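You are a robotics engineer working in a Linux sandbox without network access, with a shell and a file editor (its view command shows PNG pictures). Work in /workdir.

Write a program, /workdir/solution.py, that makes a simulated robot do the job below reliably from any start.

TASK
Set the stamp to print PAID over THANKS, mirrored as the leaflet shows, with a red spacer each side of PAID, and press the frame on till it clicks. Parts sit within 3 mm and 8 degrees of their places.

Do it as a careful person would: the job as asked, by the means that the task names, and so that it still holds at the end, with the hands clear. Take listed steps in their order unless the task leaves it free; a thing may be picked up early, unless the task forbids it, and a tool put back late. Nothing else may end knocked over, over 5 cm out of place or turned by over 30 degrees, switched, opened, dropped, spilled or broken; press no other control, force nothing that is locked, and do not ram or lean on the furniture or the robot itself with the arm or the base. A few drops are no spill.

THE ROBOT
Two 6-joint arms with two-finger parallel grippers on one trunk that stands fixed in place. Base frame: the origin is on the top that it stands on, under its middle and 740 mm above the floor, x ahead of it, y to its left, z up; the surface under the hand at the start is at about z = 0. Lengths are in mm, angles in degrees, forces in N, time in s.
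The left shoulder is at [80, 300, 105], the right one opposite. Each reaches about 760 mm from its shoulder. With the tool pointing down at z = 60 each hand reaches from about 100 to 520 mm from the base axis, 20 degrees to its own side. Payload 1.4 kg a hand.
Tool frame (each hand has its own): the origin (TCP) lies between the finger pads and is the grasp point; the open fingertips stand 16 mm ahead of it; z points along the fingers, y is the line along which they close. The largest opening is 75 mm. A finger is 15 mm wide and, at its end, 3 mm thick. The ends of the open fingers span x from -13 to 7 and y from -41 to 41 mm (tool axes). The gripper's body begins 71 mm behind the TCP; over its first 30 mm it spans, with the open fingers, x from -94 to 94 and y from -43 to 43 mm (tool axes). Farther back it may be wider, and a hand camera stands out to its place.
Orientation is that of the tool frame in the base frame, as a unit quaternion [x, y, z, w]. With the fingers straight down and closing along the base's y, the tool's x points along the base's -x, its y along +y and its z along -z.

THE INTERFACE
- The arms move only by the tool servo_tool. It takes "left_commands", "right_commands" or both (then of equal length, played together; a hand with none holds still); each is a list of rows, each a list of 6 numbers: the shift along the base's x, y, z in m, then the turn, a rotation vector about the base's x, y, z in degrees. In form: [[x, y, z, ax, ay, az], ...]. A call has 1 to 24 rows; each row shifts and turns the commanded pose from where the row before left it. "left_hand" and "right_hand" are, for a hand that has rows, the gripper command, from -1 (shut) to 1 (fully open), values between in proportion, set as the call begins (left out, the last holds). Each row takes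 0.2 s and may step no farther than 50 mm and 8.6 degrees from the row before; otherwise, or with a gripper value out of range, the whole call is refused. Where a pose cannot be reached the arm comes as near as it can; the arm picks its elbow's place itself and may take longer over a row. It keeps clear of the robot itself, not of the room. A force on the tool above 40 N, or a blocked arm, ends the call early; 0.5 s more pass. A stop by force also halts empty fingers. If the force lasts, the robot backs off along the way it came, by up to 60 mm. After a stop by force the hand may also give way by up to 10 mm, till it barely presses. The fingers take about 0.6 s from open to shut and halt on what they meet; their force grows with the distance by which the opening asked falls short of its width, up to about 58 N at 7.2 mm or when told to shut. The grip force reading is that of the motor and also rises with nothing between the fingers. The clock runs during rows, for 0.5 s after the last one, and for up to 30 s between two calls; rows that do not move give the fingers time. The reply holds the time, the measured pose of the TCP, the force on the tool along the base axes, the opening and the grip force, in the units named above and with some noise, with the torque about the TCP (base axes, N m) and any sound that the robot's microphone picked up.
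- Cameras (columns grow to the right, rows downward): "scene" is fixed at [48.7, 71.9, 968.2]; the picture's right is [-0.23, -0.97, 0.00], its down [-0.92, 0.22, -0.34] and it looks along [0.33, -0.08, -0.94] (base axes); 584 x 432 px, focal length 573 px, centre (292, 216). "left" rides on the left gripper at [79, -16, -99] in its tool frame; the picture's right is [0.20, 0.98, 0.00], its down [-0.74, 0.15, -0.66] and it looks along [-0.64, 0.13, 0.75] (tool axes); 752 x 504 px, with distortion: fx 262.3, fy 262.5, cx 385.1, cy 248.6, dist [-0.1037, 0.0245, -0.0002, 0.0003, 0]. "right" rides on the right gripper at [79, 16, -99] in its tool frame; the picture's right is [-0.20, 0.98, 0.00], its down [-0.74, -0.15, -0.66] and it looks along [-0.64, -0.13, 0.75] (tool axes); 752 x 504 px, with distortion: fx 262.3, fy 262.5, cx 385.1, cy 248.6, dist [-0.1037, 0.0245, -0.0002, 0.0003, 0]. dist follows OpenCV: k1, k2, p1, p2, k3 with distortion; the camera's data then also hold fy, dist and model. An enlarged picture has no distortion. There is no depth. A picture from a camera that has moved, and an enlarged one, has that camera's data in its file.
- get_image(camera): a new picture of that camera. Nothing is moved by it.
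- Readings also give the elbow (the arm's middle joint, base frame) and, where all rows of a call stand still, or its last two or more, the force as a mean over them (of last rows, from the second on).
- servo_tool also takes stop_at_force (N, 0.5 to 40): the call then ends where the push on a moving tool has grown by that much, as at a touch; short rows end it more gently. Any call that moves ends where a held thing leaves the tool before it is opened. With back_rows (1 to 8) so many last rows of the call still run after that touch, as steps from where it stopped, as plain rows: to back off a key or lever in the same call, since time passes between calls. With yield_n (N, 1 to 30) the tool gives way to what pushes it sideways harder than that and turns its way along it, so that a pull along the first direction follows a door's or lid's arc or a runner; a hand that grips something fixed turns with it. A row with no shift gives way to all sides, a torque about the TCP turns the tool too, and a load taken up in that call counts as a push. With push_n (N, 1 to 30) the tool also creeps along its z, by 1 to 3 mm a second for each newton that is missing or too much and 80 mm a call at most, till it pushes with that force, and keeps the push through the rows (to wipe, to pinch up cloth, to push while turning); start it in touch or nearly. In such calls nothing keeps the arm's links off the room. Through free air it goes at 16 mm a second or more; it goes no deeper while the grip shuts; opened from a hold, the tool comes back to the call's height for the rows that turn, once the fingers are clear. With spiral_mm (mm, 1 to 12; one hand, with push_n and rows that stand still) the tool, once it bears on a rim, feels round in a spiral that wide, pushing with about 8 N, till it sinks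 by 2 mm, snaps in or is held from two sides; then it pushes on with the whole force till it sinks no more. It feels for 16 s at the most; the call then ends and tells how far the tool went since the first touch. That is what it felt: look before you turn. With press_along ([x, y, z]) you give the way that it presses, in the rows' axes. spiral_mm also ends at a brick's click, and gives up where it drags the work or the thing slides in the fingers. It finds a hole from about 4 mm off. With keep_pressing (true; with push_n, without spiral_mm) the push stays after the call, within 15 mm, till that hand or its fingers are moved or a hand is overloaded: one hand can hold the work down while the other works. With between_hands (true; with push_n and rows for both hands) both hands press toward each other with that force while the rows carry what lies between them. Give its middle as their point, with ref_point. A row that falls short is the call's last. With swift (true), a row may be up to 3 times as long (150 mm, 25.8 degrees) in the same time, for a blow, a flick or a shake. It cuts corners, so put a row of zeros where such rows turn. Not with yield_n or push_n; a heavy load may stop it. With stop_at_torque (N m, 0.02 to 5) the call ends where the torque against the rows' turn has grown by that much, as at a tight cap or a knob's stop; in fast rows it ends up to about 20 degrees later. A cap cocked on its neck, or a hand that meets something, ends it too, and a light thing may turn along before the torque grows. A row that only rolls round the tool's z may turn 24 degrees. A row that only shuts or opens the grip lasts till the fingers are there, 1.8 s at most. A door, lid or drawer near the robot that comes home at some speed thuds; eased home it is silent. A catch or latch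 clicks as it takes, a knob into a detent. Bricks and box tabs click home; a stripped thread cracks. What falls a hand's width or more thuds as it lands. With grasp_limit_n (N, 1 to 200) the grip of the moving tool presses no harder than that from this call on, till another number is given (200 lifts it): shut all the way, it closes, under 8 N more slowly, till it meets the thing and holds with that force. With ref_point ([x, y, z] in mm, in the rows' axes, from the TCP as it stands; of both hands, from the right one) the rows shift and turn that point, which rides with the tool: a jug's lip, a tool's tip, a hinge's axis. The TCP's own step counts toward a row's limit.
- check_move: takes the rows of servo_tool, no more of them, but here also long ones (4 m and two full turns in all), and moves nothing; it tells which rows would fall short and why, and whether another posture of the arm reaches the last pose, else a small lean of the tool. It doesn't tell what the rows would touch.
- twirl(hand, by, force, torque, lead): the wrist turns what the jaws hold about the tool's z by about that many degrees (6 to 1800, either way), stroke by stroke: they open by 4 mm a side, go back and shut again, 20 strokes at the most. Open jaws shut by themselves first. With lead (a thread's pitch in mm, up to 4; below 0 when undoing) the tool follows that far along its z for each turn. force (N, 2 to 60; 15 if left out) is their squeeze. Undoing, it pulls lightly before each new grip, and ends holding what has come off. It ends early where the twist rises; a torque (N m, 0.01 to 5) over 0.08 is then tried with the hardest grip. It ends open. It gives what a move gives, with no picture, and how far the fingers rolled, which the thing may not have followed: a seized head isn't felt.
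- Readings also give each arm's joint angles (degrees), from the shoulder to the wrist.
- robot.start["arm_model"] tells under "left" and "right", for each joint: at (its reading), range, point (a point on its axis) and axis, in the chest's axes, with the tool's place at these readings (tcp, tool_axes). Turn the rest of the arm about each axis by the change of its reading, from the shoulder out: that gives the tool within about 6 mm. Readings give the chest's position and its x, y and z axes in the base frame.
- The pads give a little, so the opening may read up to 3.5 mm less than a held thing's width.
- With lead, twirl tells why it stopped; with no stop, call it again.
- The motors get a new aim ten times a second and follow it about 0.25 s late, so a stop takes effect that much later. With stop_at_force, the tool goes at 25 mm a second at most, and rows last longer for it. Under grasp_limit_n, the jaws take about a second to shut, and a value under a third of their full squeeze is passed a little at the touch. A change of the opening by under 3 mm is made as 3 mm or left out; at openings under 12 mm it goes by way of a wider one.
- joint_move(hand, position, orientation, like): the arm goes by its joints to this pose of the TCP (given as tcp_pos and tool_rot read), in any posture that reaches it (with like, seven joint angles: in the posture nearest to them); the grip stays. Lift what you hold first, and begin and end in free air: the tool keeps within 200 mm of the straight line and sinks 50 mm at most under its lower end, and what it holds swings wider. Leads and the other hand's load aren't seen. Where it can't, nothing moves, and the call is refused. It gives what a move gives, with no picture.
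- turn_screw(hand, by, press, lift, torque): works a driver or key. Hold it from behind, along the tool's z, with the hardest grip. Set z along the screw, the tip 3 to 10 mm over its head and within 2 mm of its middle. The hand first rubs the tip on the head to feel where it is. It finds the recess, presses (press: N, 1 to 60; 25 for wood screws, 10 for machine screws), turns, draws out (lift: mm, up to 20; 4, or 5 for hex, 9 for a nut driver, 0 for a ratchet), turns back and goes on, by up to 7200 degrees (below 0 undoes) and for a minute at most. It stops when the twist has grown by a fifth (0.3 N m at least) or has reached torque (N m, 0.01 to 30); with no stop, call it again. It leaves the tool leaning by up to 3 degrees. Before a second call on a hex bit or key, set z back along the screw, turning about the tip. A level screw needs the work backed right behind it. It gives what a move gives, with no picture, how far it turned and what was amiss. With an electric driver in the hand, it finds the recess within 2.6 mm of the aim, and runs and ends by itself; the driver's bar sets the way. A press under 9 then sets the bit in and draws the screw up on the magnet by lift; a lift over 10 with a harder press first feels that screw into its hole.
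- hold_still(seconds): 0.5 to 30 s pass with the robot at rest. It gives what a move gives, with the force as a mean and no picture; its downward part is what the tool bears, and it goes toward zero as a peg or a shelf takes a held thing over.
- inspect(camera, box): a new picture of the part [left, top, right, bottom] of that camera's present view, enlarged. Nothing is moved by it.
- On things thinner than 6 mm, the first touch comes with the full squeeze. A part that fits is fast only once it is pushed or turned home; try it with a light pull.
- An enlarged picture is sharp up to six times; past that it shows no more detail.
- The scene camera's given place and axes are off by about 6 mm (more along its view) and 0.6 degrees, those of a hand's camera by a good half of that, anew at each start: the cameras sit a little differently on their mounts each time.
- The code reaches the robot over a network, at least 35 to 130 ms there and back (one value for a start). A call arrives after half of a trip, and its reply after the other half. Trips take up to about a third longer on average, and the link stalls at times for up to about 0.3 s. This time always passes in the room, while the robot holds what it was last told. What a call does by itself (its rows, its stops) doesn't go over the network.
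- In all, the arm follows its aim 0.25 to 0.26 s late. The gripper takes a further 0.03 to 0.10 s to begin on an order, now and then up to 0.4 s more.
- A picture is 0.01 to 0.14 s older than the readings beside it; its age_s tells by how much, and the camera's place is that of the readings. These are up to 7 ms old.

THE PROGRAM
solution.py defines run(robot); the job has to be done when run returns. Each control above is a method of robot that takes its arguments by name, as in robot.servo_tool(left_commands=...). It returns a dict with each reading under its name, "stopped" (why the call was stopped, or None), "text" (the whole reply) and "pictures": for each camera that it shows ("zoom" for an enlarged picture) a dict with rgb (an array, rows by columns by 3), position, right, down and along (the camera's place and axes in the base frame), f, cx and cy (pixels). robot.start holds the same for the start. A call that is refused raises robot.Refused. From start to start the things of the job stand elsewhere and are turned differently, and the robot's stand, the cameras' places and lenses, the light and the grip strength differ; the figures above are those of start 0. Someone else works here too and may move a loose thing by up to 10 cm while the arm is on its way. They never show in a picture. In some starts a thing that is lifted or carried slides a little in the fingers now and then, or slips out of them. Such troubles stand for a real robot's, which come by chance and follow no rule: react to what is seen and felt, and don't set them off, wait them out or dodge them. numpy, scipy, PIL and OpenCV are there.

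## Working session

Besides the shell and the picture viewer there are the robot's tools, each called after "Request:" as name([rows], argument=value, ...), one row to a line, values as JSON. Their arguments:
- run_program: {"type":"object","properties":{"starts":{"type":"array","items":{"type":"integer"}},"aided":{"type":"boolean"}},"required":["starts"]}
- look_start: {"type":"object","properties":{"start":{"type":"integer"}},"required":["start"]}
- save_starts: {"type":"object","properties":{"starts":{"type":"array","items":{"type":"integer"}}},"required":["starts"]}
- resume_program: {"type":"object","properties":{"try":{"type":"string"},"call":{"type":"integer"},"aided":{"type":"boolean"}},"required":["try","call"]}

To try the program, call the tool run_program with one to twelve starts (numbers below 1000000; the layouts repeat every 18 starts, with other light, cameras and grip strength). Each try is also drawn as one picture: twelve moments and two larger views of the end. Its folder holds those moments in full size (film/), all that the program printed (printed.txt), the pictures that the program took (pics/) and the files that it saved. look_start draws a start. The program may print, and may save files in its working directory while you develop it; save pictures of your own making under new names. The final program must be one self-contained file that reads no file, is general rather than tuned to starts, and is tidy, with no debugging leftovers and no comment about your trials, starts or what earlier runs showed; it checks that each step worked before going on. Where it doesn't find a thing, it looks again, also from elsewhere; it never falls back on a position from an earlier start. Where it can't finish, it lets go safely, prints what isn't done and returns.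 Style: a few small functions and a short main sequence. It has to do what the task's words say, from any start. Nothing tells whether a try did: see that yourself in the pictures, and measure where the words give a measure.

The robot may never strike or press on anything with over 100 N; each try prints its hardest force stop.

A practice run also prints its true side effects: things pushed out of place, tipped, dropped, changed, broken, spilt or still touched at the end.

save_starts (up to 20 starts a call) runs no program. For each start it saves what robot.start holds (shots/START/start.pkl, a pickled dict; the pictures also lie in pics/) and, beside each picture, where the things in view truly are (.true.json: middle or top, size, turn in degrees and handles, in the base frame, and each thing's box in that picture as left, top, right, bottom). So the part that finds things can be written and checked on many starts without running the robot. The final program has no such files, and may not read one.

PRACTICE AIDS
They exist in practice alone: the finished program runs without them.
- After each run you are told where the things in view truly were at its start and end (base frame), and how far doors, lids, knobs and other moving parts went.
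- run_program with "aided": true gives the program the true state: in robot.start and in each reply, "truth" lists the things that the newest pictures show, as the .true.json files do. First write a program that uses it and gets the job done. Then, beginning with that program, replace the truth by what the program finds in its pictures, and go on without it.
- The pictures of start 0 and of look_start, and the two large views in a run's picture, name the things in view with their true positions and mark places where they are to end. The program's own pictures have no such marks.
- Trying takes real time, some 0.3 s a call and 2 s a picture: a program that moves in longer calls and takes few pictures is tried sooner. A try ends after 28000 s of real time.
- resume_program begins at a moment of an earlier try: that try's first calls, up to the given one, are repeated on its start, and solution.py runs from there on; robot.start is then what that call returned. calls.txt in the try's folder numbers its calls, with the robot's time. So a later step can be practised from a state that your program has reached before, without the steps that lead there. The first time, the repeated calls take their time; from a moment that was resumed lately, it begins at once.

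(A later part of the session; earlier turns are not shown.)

View /tmp/a.png

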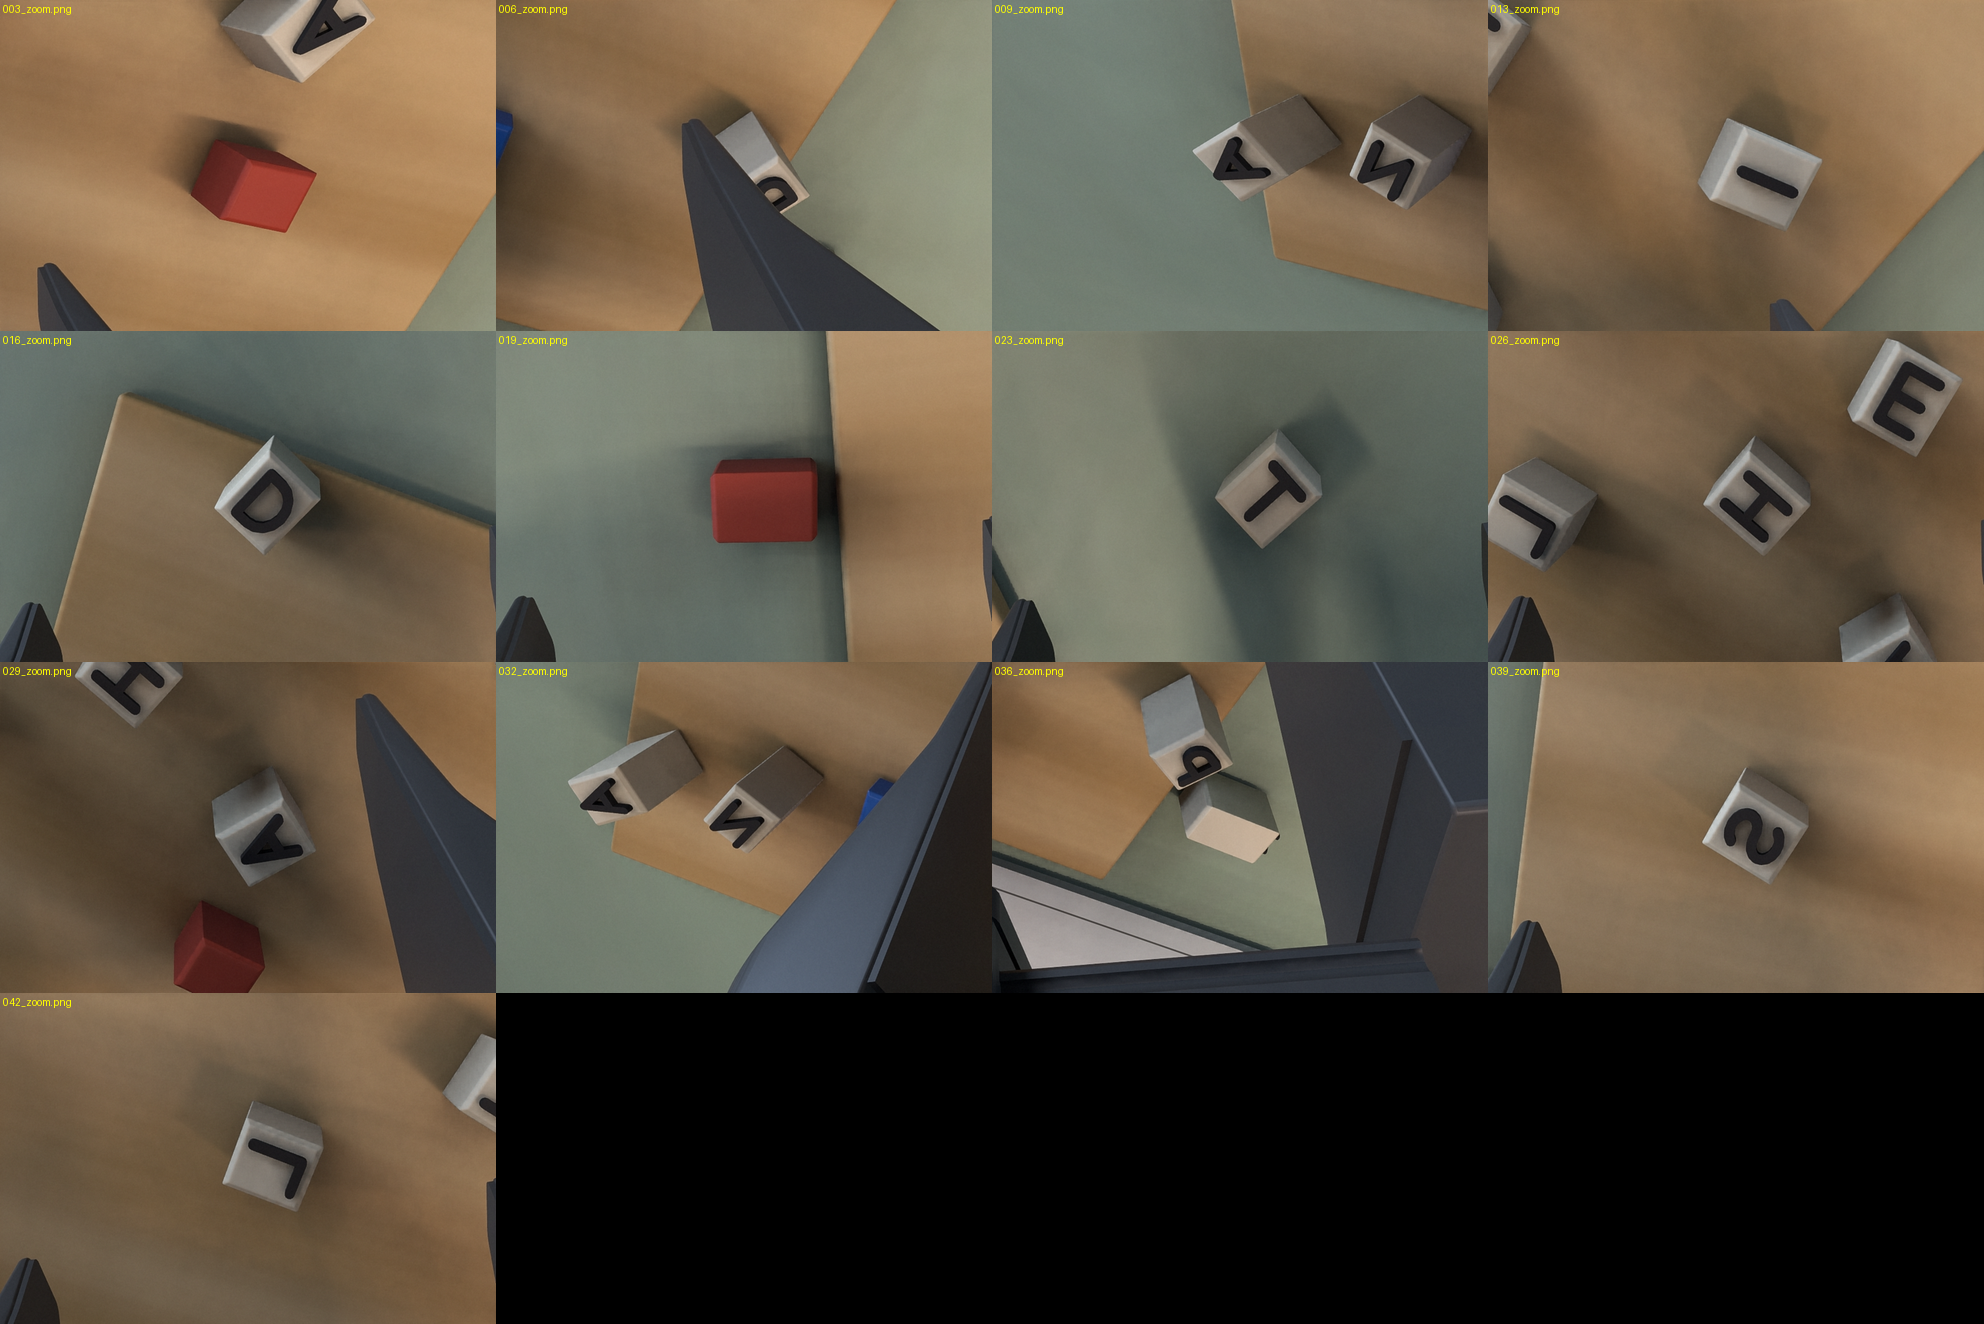

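View /tmp/b.png

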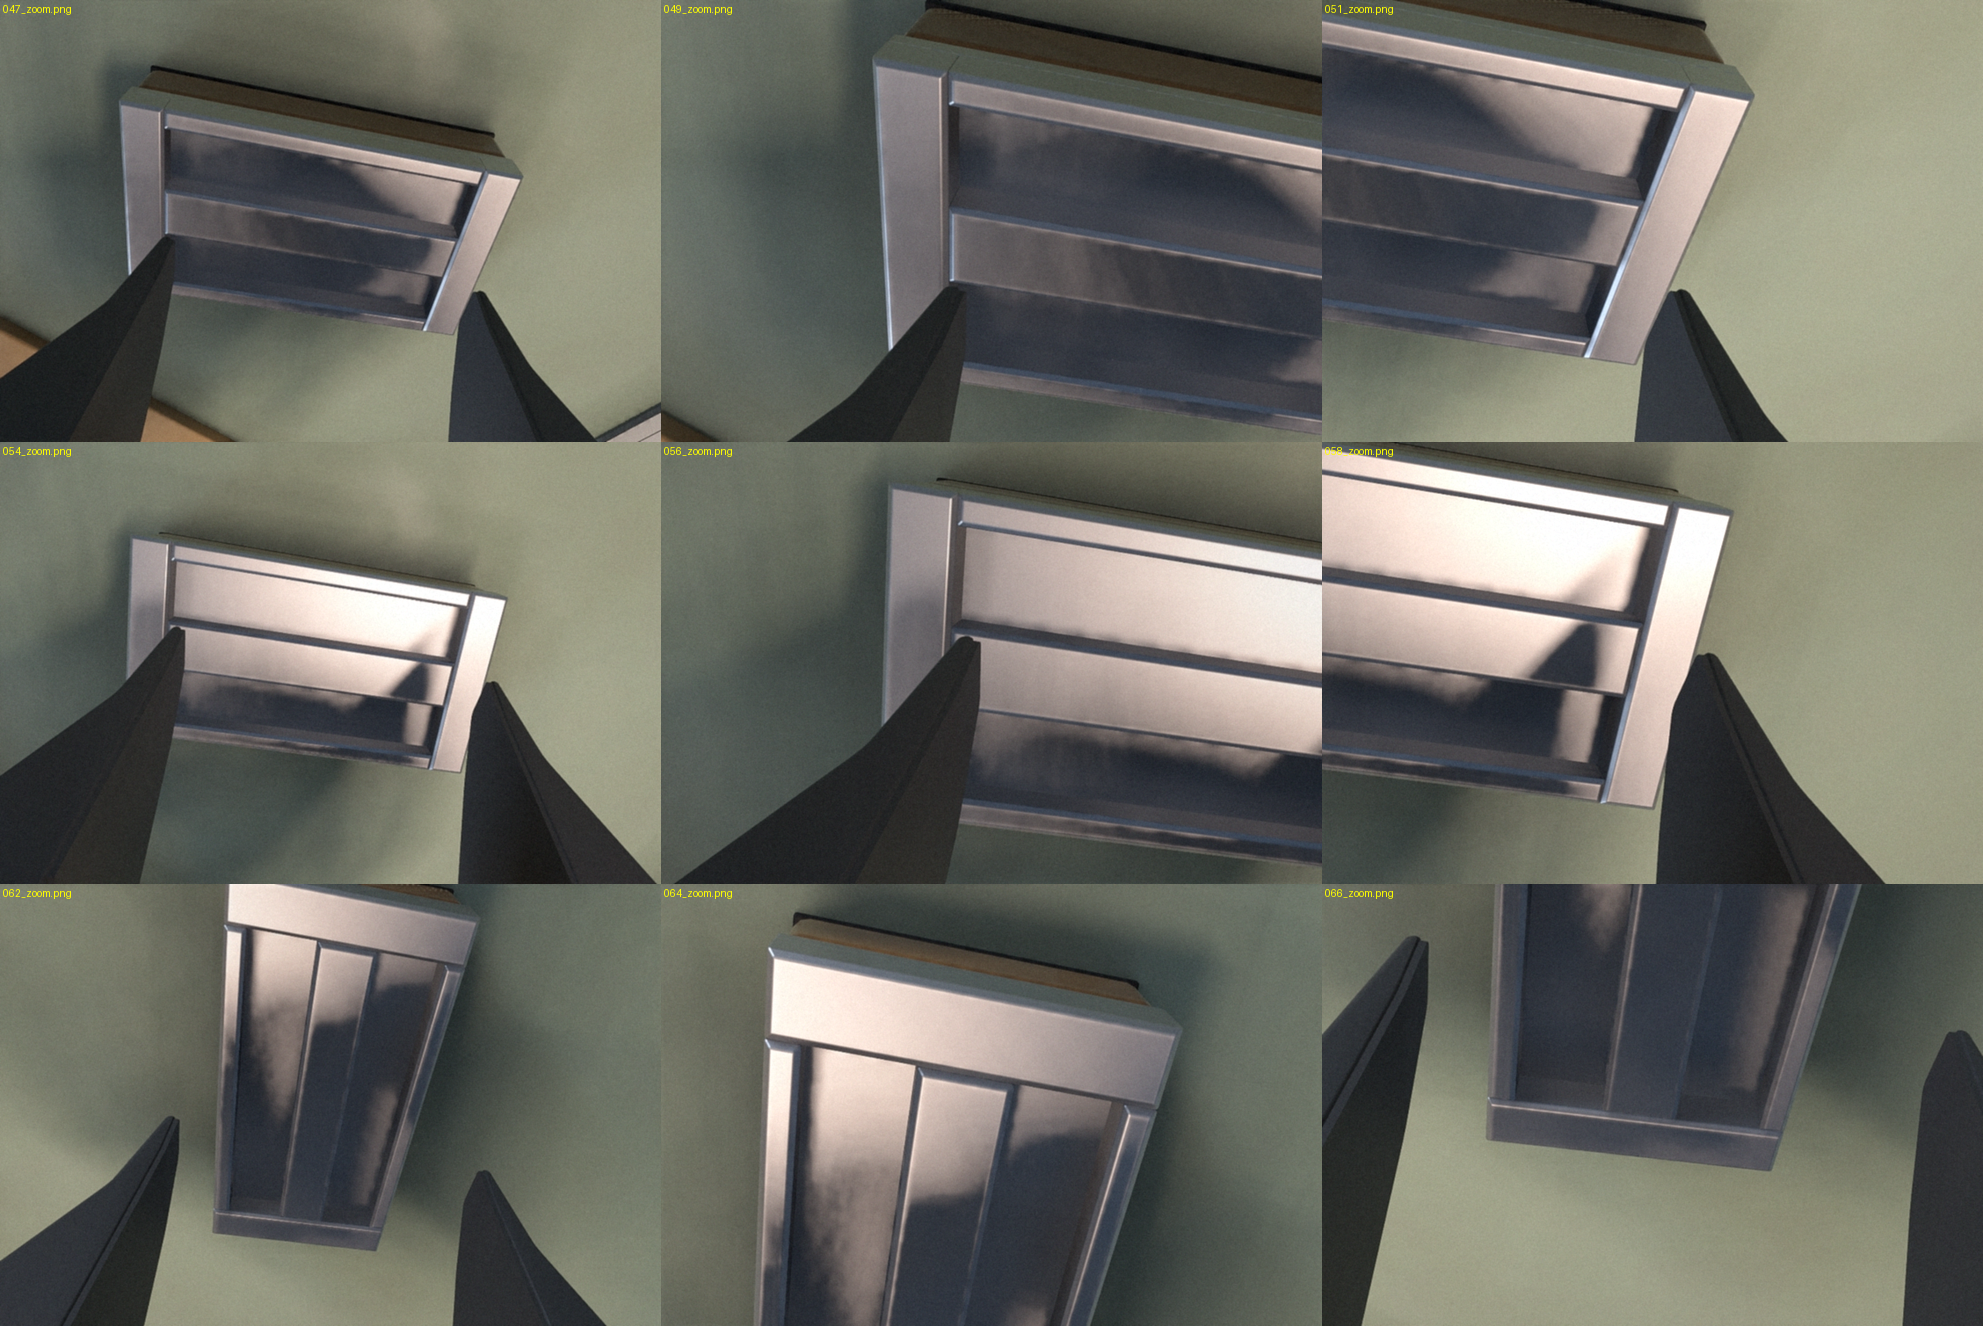

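View /tmp/c.png

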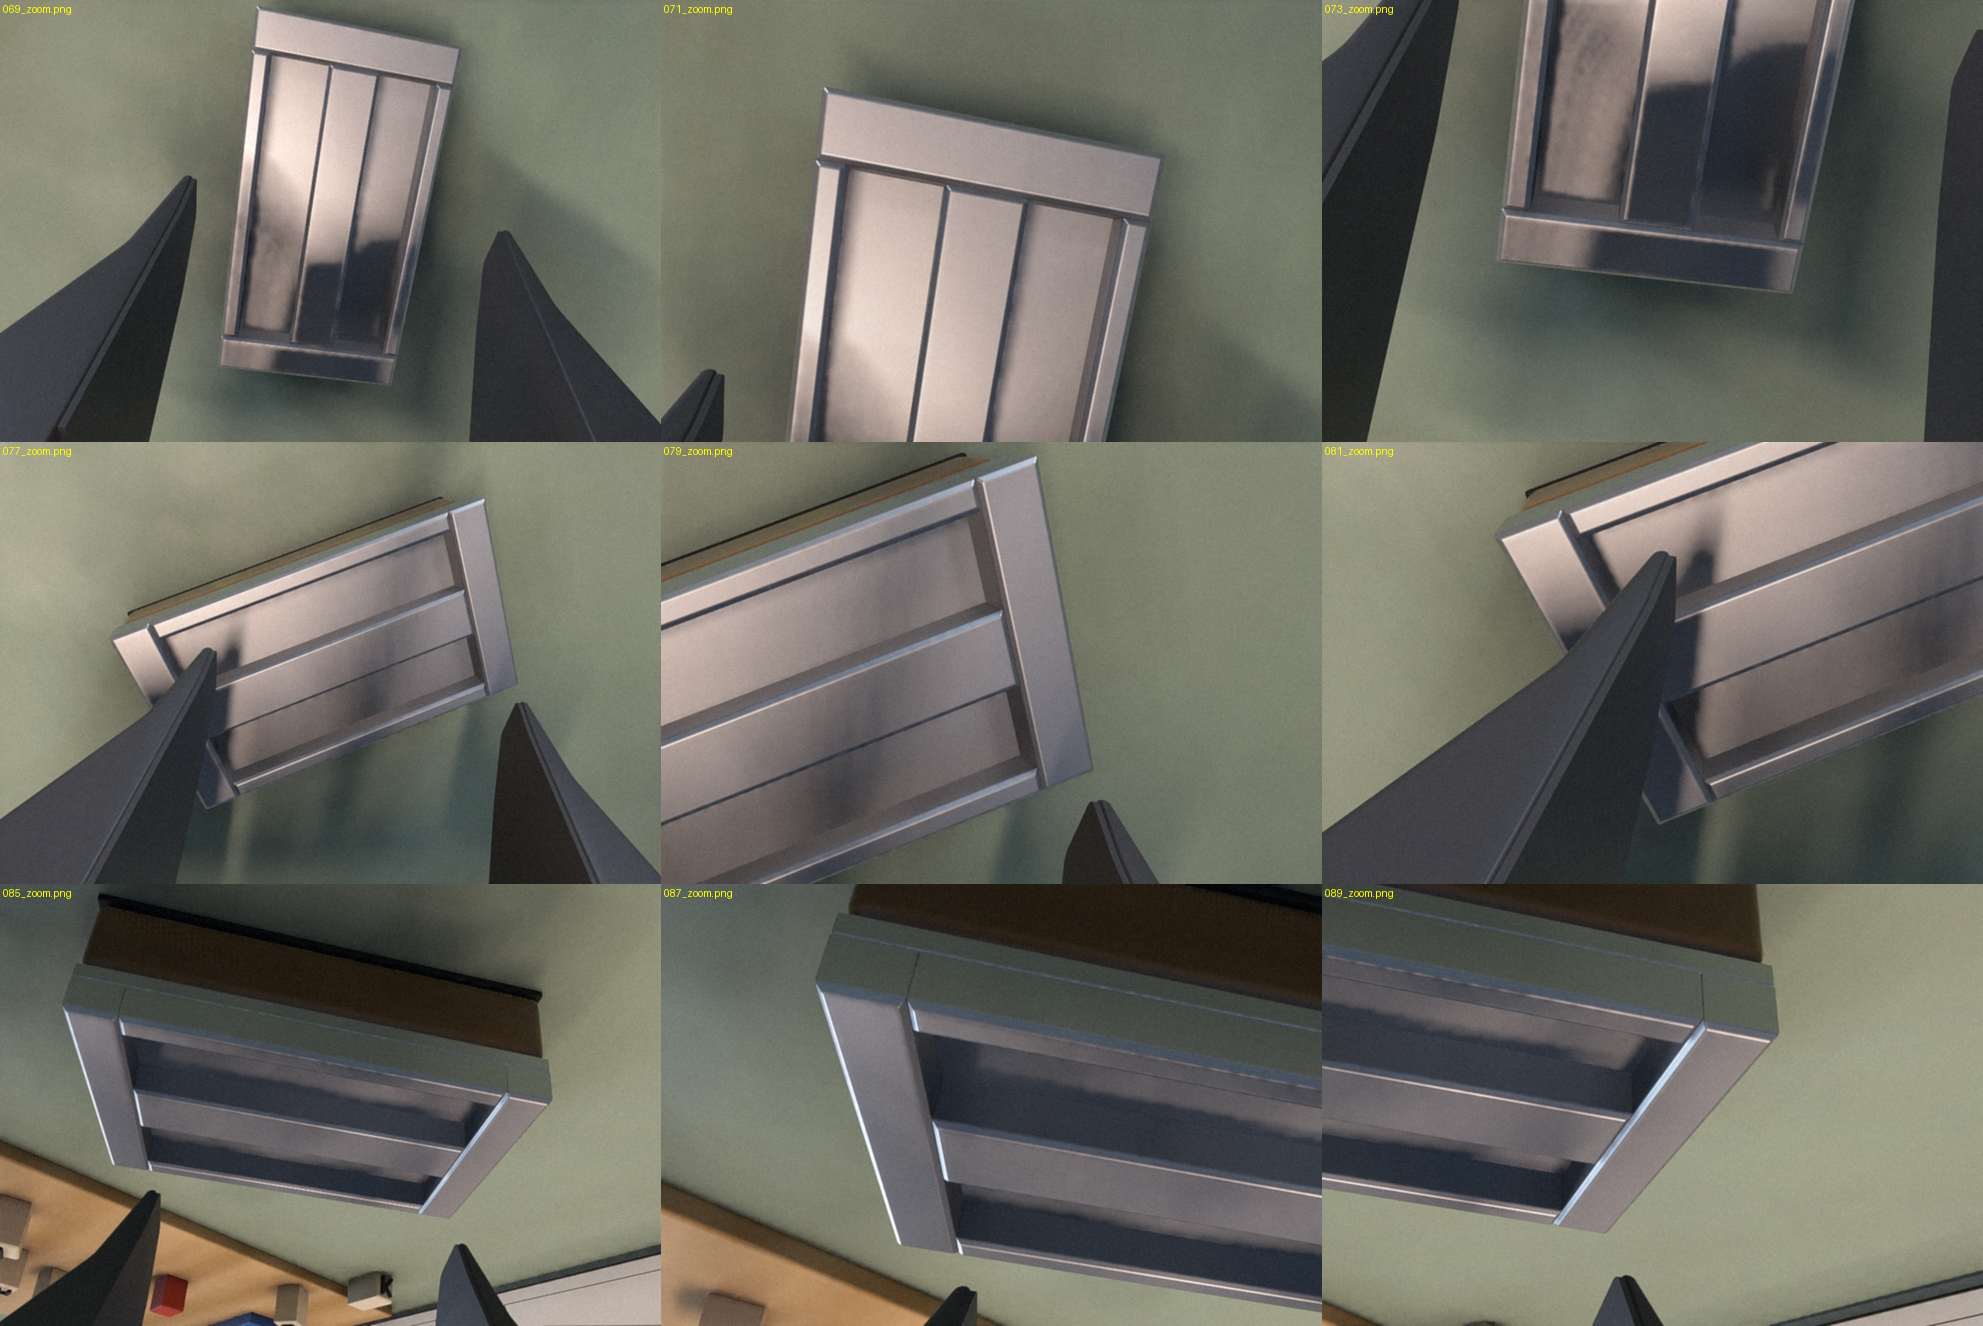

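```bash
cd /workdir; cat > exp/rect1.py <<'E'
import cv2,numpy as np,json,sys
P='runs/005_start10/pics/'
def load(n):
    return cv2.imread(P+n+'_zoom.png'),json.load(open(P+n+'_zoom.json'))
im,c=load('069'); print(c,im.shape)
crops=[]
for (x,y) in [(258,10),(459,49),(390,384),(221,364)]:
    x=int(x/.88);y=int(y/.88)
    p=cv2.copyMakeBorder(im,30,30,30,30,cv2.BORDER_CONSTANT)[y:y+60,x:x+60]
    crops.append(cv2.resize(p,None,fx=8,fy=8,interpolation=cv2.INTER_CUBIC)); print(x-30,y-30)
cv2.imwrite('/tmp/a.png',np.hstack(crops))
E
python3 exp/rect1.py
```

```text
{'position': [267.0, 71.8, 202.8], 'right': [-0.6787, 0.7288, 0.0906], 'down': [0.7172, 0.6312, 0.2954], 'along': [0.1581, 0.2654, -0.9511], 'f': 625.2, 'cx': 400.6, 'cy': 322.8, 'age_s': 0.019} (503, 752, 3)
263 -19
491 25
413 406
221 383
```

View /tmp/a.png

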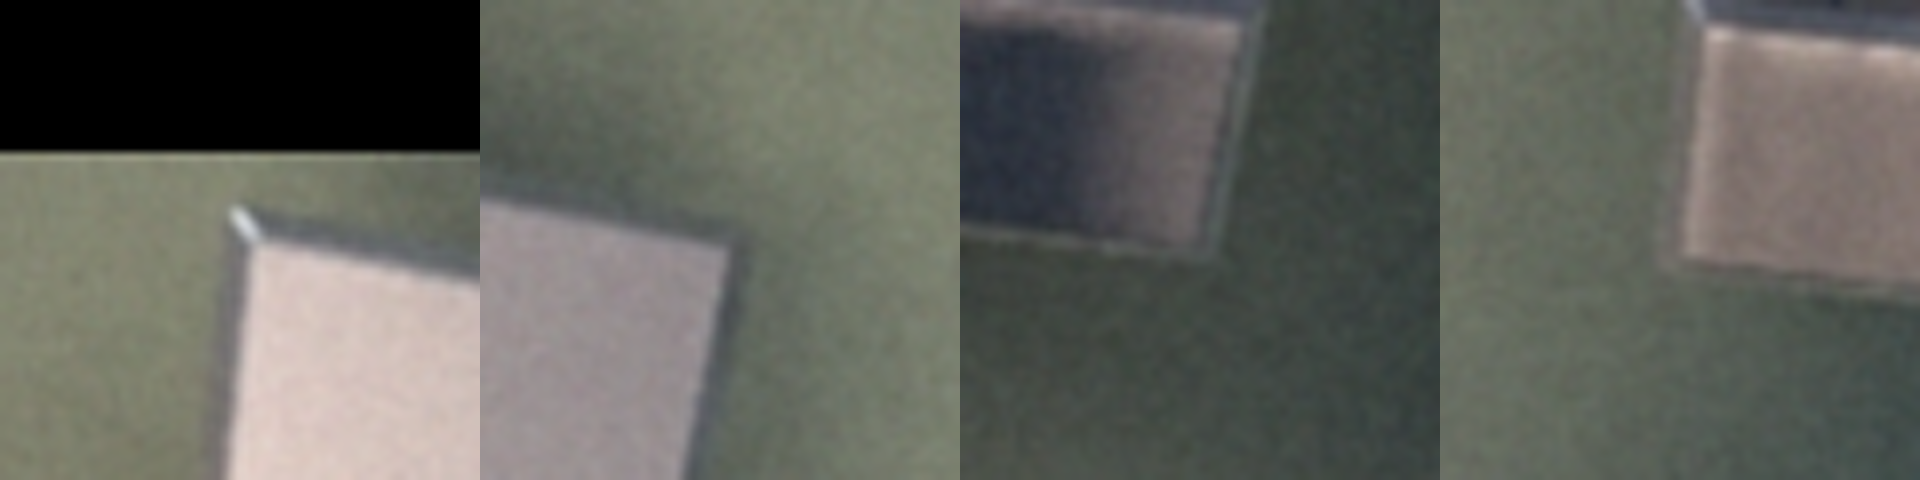

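```bash
cd /workdir; cat > exp/rect1.py <<'E'
import cv2,numpy as np,json,sys
from scipy.spatial.transform import Rotation as Rot
from scipy.optimize import least_squares
np.set_printoptions(suppress=True,precision=2,linewidth=200)
P='runs/005_start10/pics/'
def load(n):
    return cv2.imread(P+n+'_zoom.png'),json.load(open(P+n+'_zoom.json'))
im,c=load('069')
uv=np.array([[263+253/8,-19+243/8],[491+247/8,25+248/8],[413+243/8,406+245/8],[221+245/8,383+257/8]])-0.5
a,b=54-.8,29-.8
X=np.array([[-a,-b,35],[-a,b,35],[a,b,35],[a,-b,35]])
K=np.array([[c['f'],0,c['cx']-.5],[0,c['f'],c['cy']-.5],[0,0,1]])
ok,rv,tv=cv2.solvePnP(X,uv,K,None,flags=cv2.SOLVEPNP_IPPE)
rv,tv=cv2.solvePnPRefineLM(X,uv,K,None,rv,tv)
print(cv2.projectPoints(X,rv,tv,K,None)[0][:,0]-uv)
R=cv2.Rodrigues(rv)[0]; Rm=Rot.from_euler('z',32,degrees=True).as_matrix()
pos=Rm@(-R.T@tv[:,0])+[285,102,0]; Rc=Rm@R.T
print(pos,c['position'],Rot.from_matrix(Rc@np.array([c['right'],c['down'],c['along']])).as_rotvec(degrees=True))
s=16
xs,ys=np.meshgrid(np.arange(-60*s,60*s)/s,np.arange(-35*s,35*s)/s)
Q=np.stack([xs,ys,xs*0+35],-1).reshape(-1,3)@R.T+tv[:,0]; q=(Q/Q[:,2:])@K.T
out=cv2.remap(im,q[:,0].reshape(xs.shape).astype('f4'),q[:,1].reshape(xs.shape).astype('f4'),cv2.INTER_CUBIC)
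g=out.mean(2)
for v in range(-60,60,1):
    cv2.line(out,((v+60)*s,0),((v+60)*s,20 if v%5 else 40),(0,255,255),1)
    if v%5==0: cv2.putText(out,str(v),((v+60)*s,55),0,.5,(0,255,255))
for v in range(-35,35,1):
    cv2.line(out,(0,(v+35)*s),(20 if v%5 else 40,(v+35)*s),(0,255,255),1)
    if v%5==0: cv2.putText(out,str(v),(45,(v+35)*s),0,.5,(0,255,255))
cv2.imwrite('/tmp/a.png',out)
from scipy.signal import find_peaks
for name,pr,o in (('y',g[:,(60-38)*s:(60-15)*s].mean(1),35),('x',g[(35-4)*s:(35+4)*s].mean(0),60),('x2',g[(35-20)*s:(35-10)*s].mean(0),60)):
    d=np.gradient(pr); pk,_=find_peaks(abs(d),height=0.8)
    print(name,[(round(float(p/s-o),2),round(float(d[p]),1)) for p in pk])
print('cam in mount',-R.T@tv[:,0])
E
python3 exp/rect1.py
```

```text
[[ 140.51  121.96]
 [-183.6    46.22]
 [-136.62 -102.89]
 [ 152.68  -74.54]]
[ 214.64  250.14 -224.78] [267.0, 71.8, 202.8] [-129.61  -78.4   -15.95]
y [(-24.31, -0.8), (-24.06, -0.9), (-20.62, -2.5), (-18.5, 6.4), (8.31, 1.1), (9.5, -9.1), (11.88, 8.1)]
x [(32.69, -0.9), (34.06, -1.8), (34.5, -1.5), (35.0, -1.3)]
x2 [(32.75, -0.9)]
cam in mount [  18.83  162.91 -224.78]
```

View /tmp/a.png

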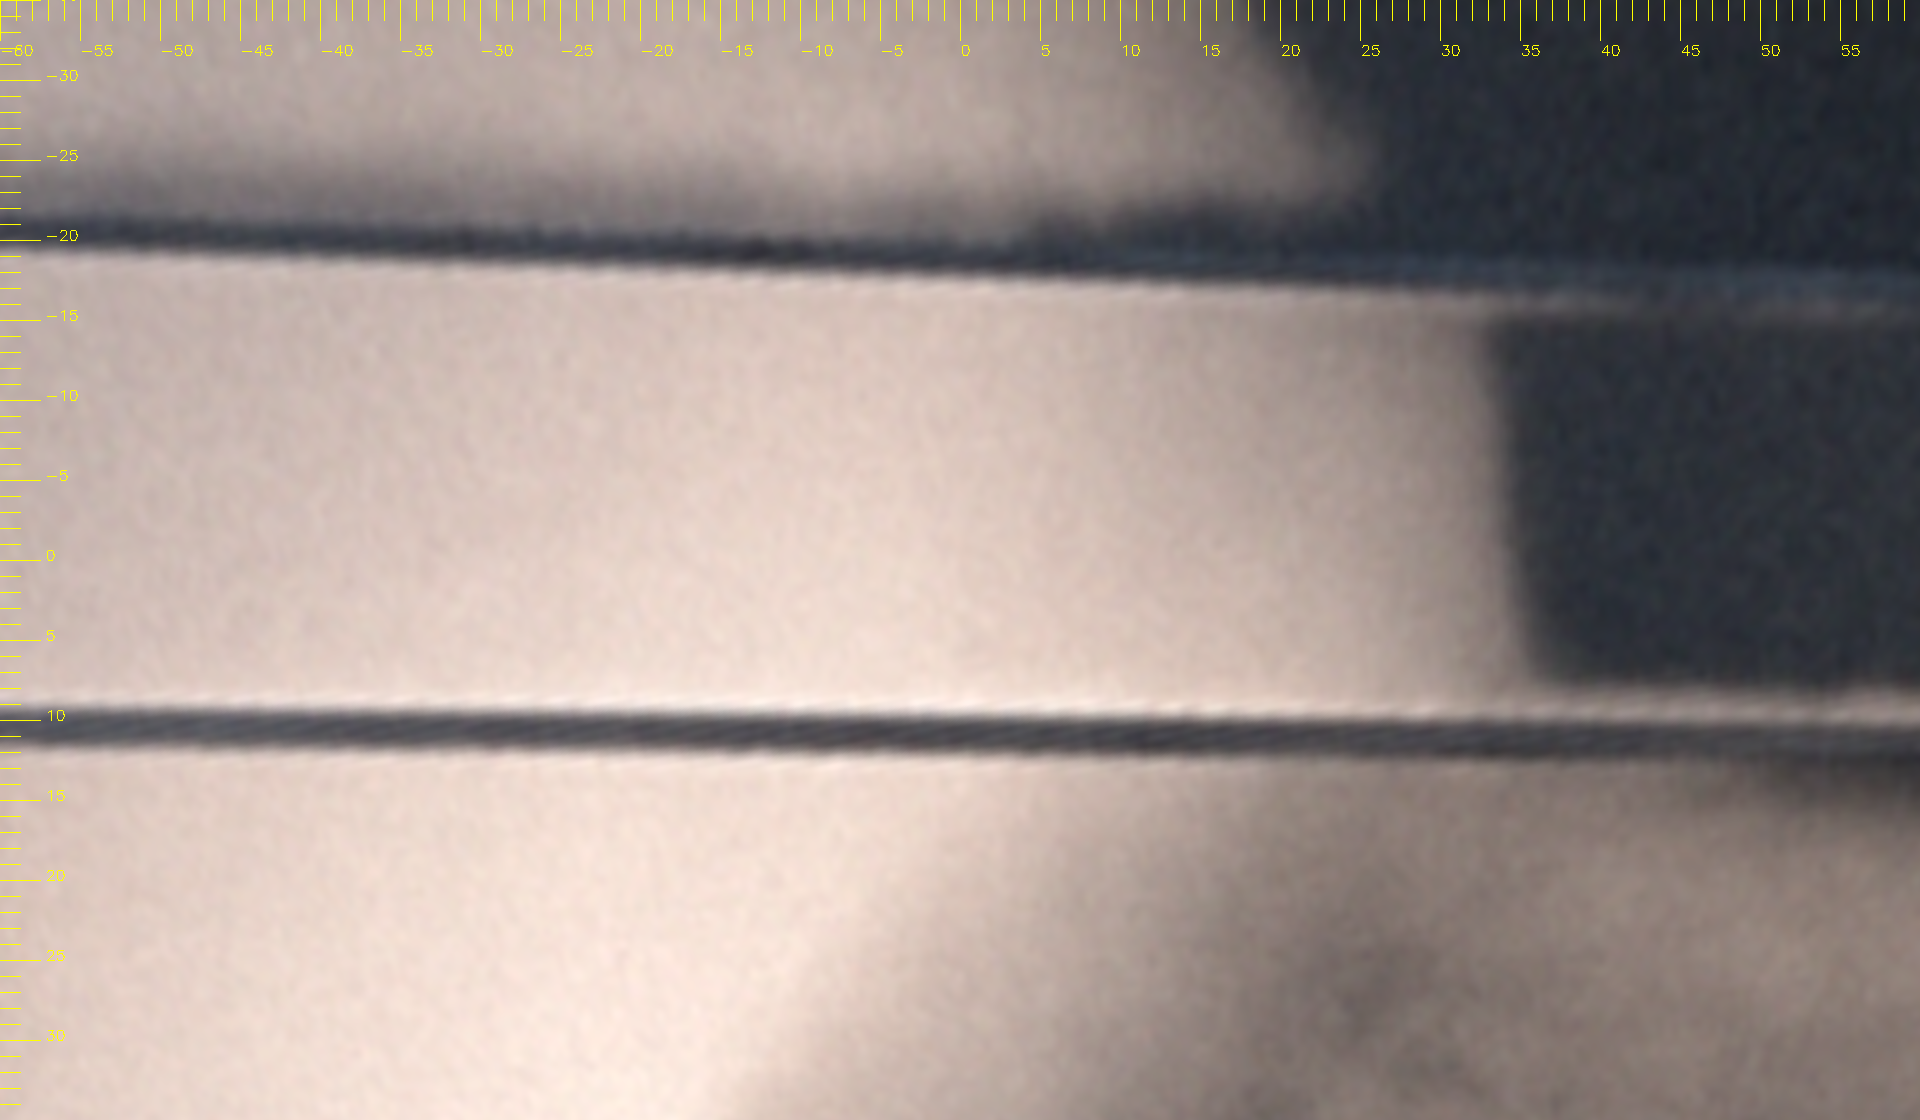

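```bash
cd /workdir; python3 - <<'E'
s=open('exp/rect1.py').read()
s=s.replace("ok,rv,tv=cv2.solvePnP(X,uv,K,None,flags=cv2.SOLVEPNP_IPPE)","""Rm=Rot.from_euler('z',32,degrees=True).as_matrix();R0=np.array([c['right'],c['down'],c['along']]);rv=cv2.Rodrigues(R0@Rm)[0];tv=(R0@(np.array([285,102,0])-c['position']))[:,None]""")
open('exp/rect1.py','w').write(s)
E
python3 exp/rect1.py
```

```text
[[ 0.03  0.11]
 [ 0.04 -0.09]
 [-0.   -0.05]
 [-0.09  0.03]]
[266.37  75.24 200.58] [267.0, 71.8, 202.8] [-0.01 -0.56 -1.5 ]
y [(-28.25, 18.1), (-27.62, -1.0), (-25.5, 1.1), (-24.94, -20.7), (-24.38, 1.1), (-23.94, -1.2), (-23.44, 7.8), (-22.31, 2.6), (-22.19, 2.6), (-22.0, 2.5), (-21.38, 2.3), (-20.25, 1.1), (-8.0, 1.0), (-7.44, -15.7), (-6.31, 18.1), (-5.75, -2.3), (5.69, 1.0), (6.31, -14.8), (7.19, 6.1), (8.56, 2.0), (9.06, 1.6), (22.19, -7.3), (23.81, -1.9), (24.81, 15.0), (25.31, -7.6), (28.19, -8.8), (29.06, -3.4)]
x [(-54.12, 3.7), (-53.25, 9.9), (-44.38, 5.5), (-43.88, -17.8), (-43.44, 1.0), (-42.88, 1.4), (-42.06, 11.2), (12.5, -0.8), (13.12, -1.0), (13.81, -1.7), (14.0, -1.7), (14.5, -2.6), (42.31, 2.1), (43.06, 1.1), (44.06, 6.9), (44.69, -3.9), (45.38, -4.5), (53.38, 4.2), (54.0, -6.1)]
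x2 [(-58.81, 3.7), (-58.5, 3.4), (-57.88, 3.3), (-57.62, 3.2), (-57.44, 3.1), (-54.12, 3.0), (-53.31, 10.7), (-44.38, 6.4), (-43.94, -21.9), (-43.06, 2.9), (-42.5, 14.5), (-42.0, -0.9), (38.5, -2.3), (43.0, 2.3), (44.12, 9.3), (44.69, -3.9), (45.38, -2.4), (53.19, -2.5), (54.0, -4.2)]
cam in mount [-29.98 -12.82 200.58]
```

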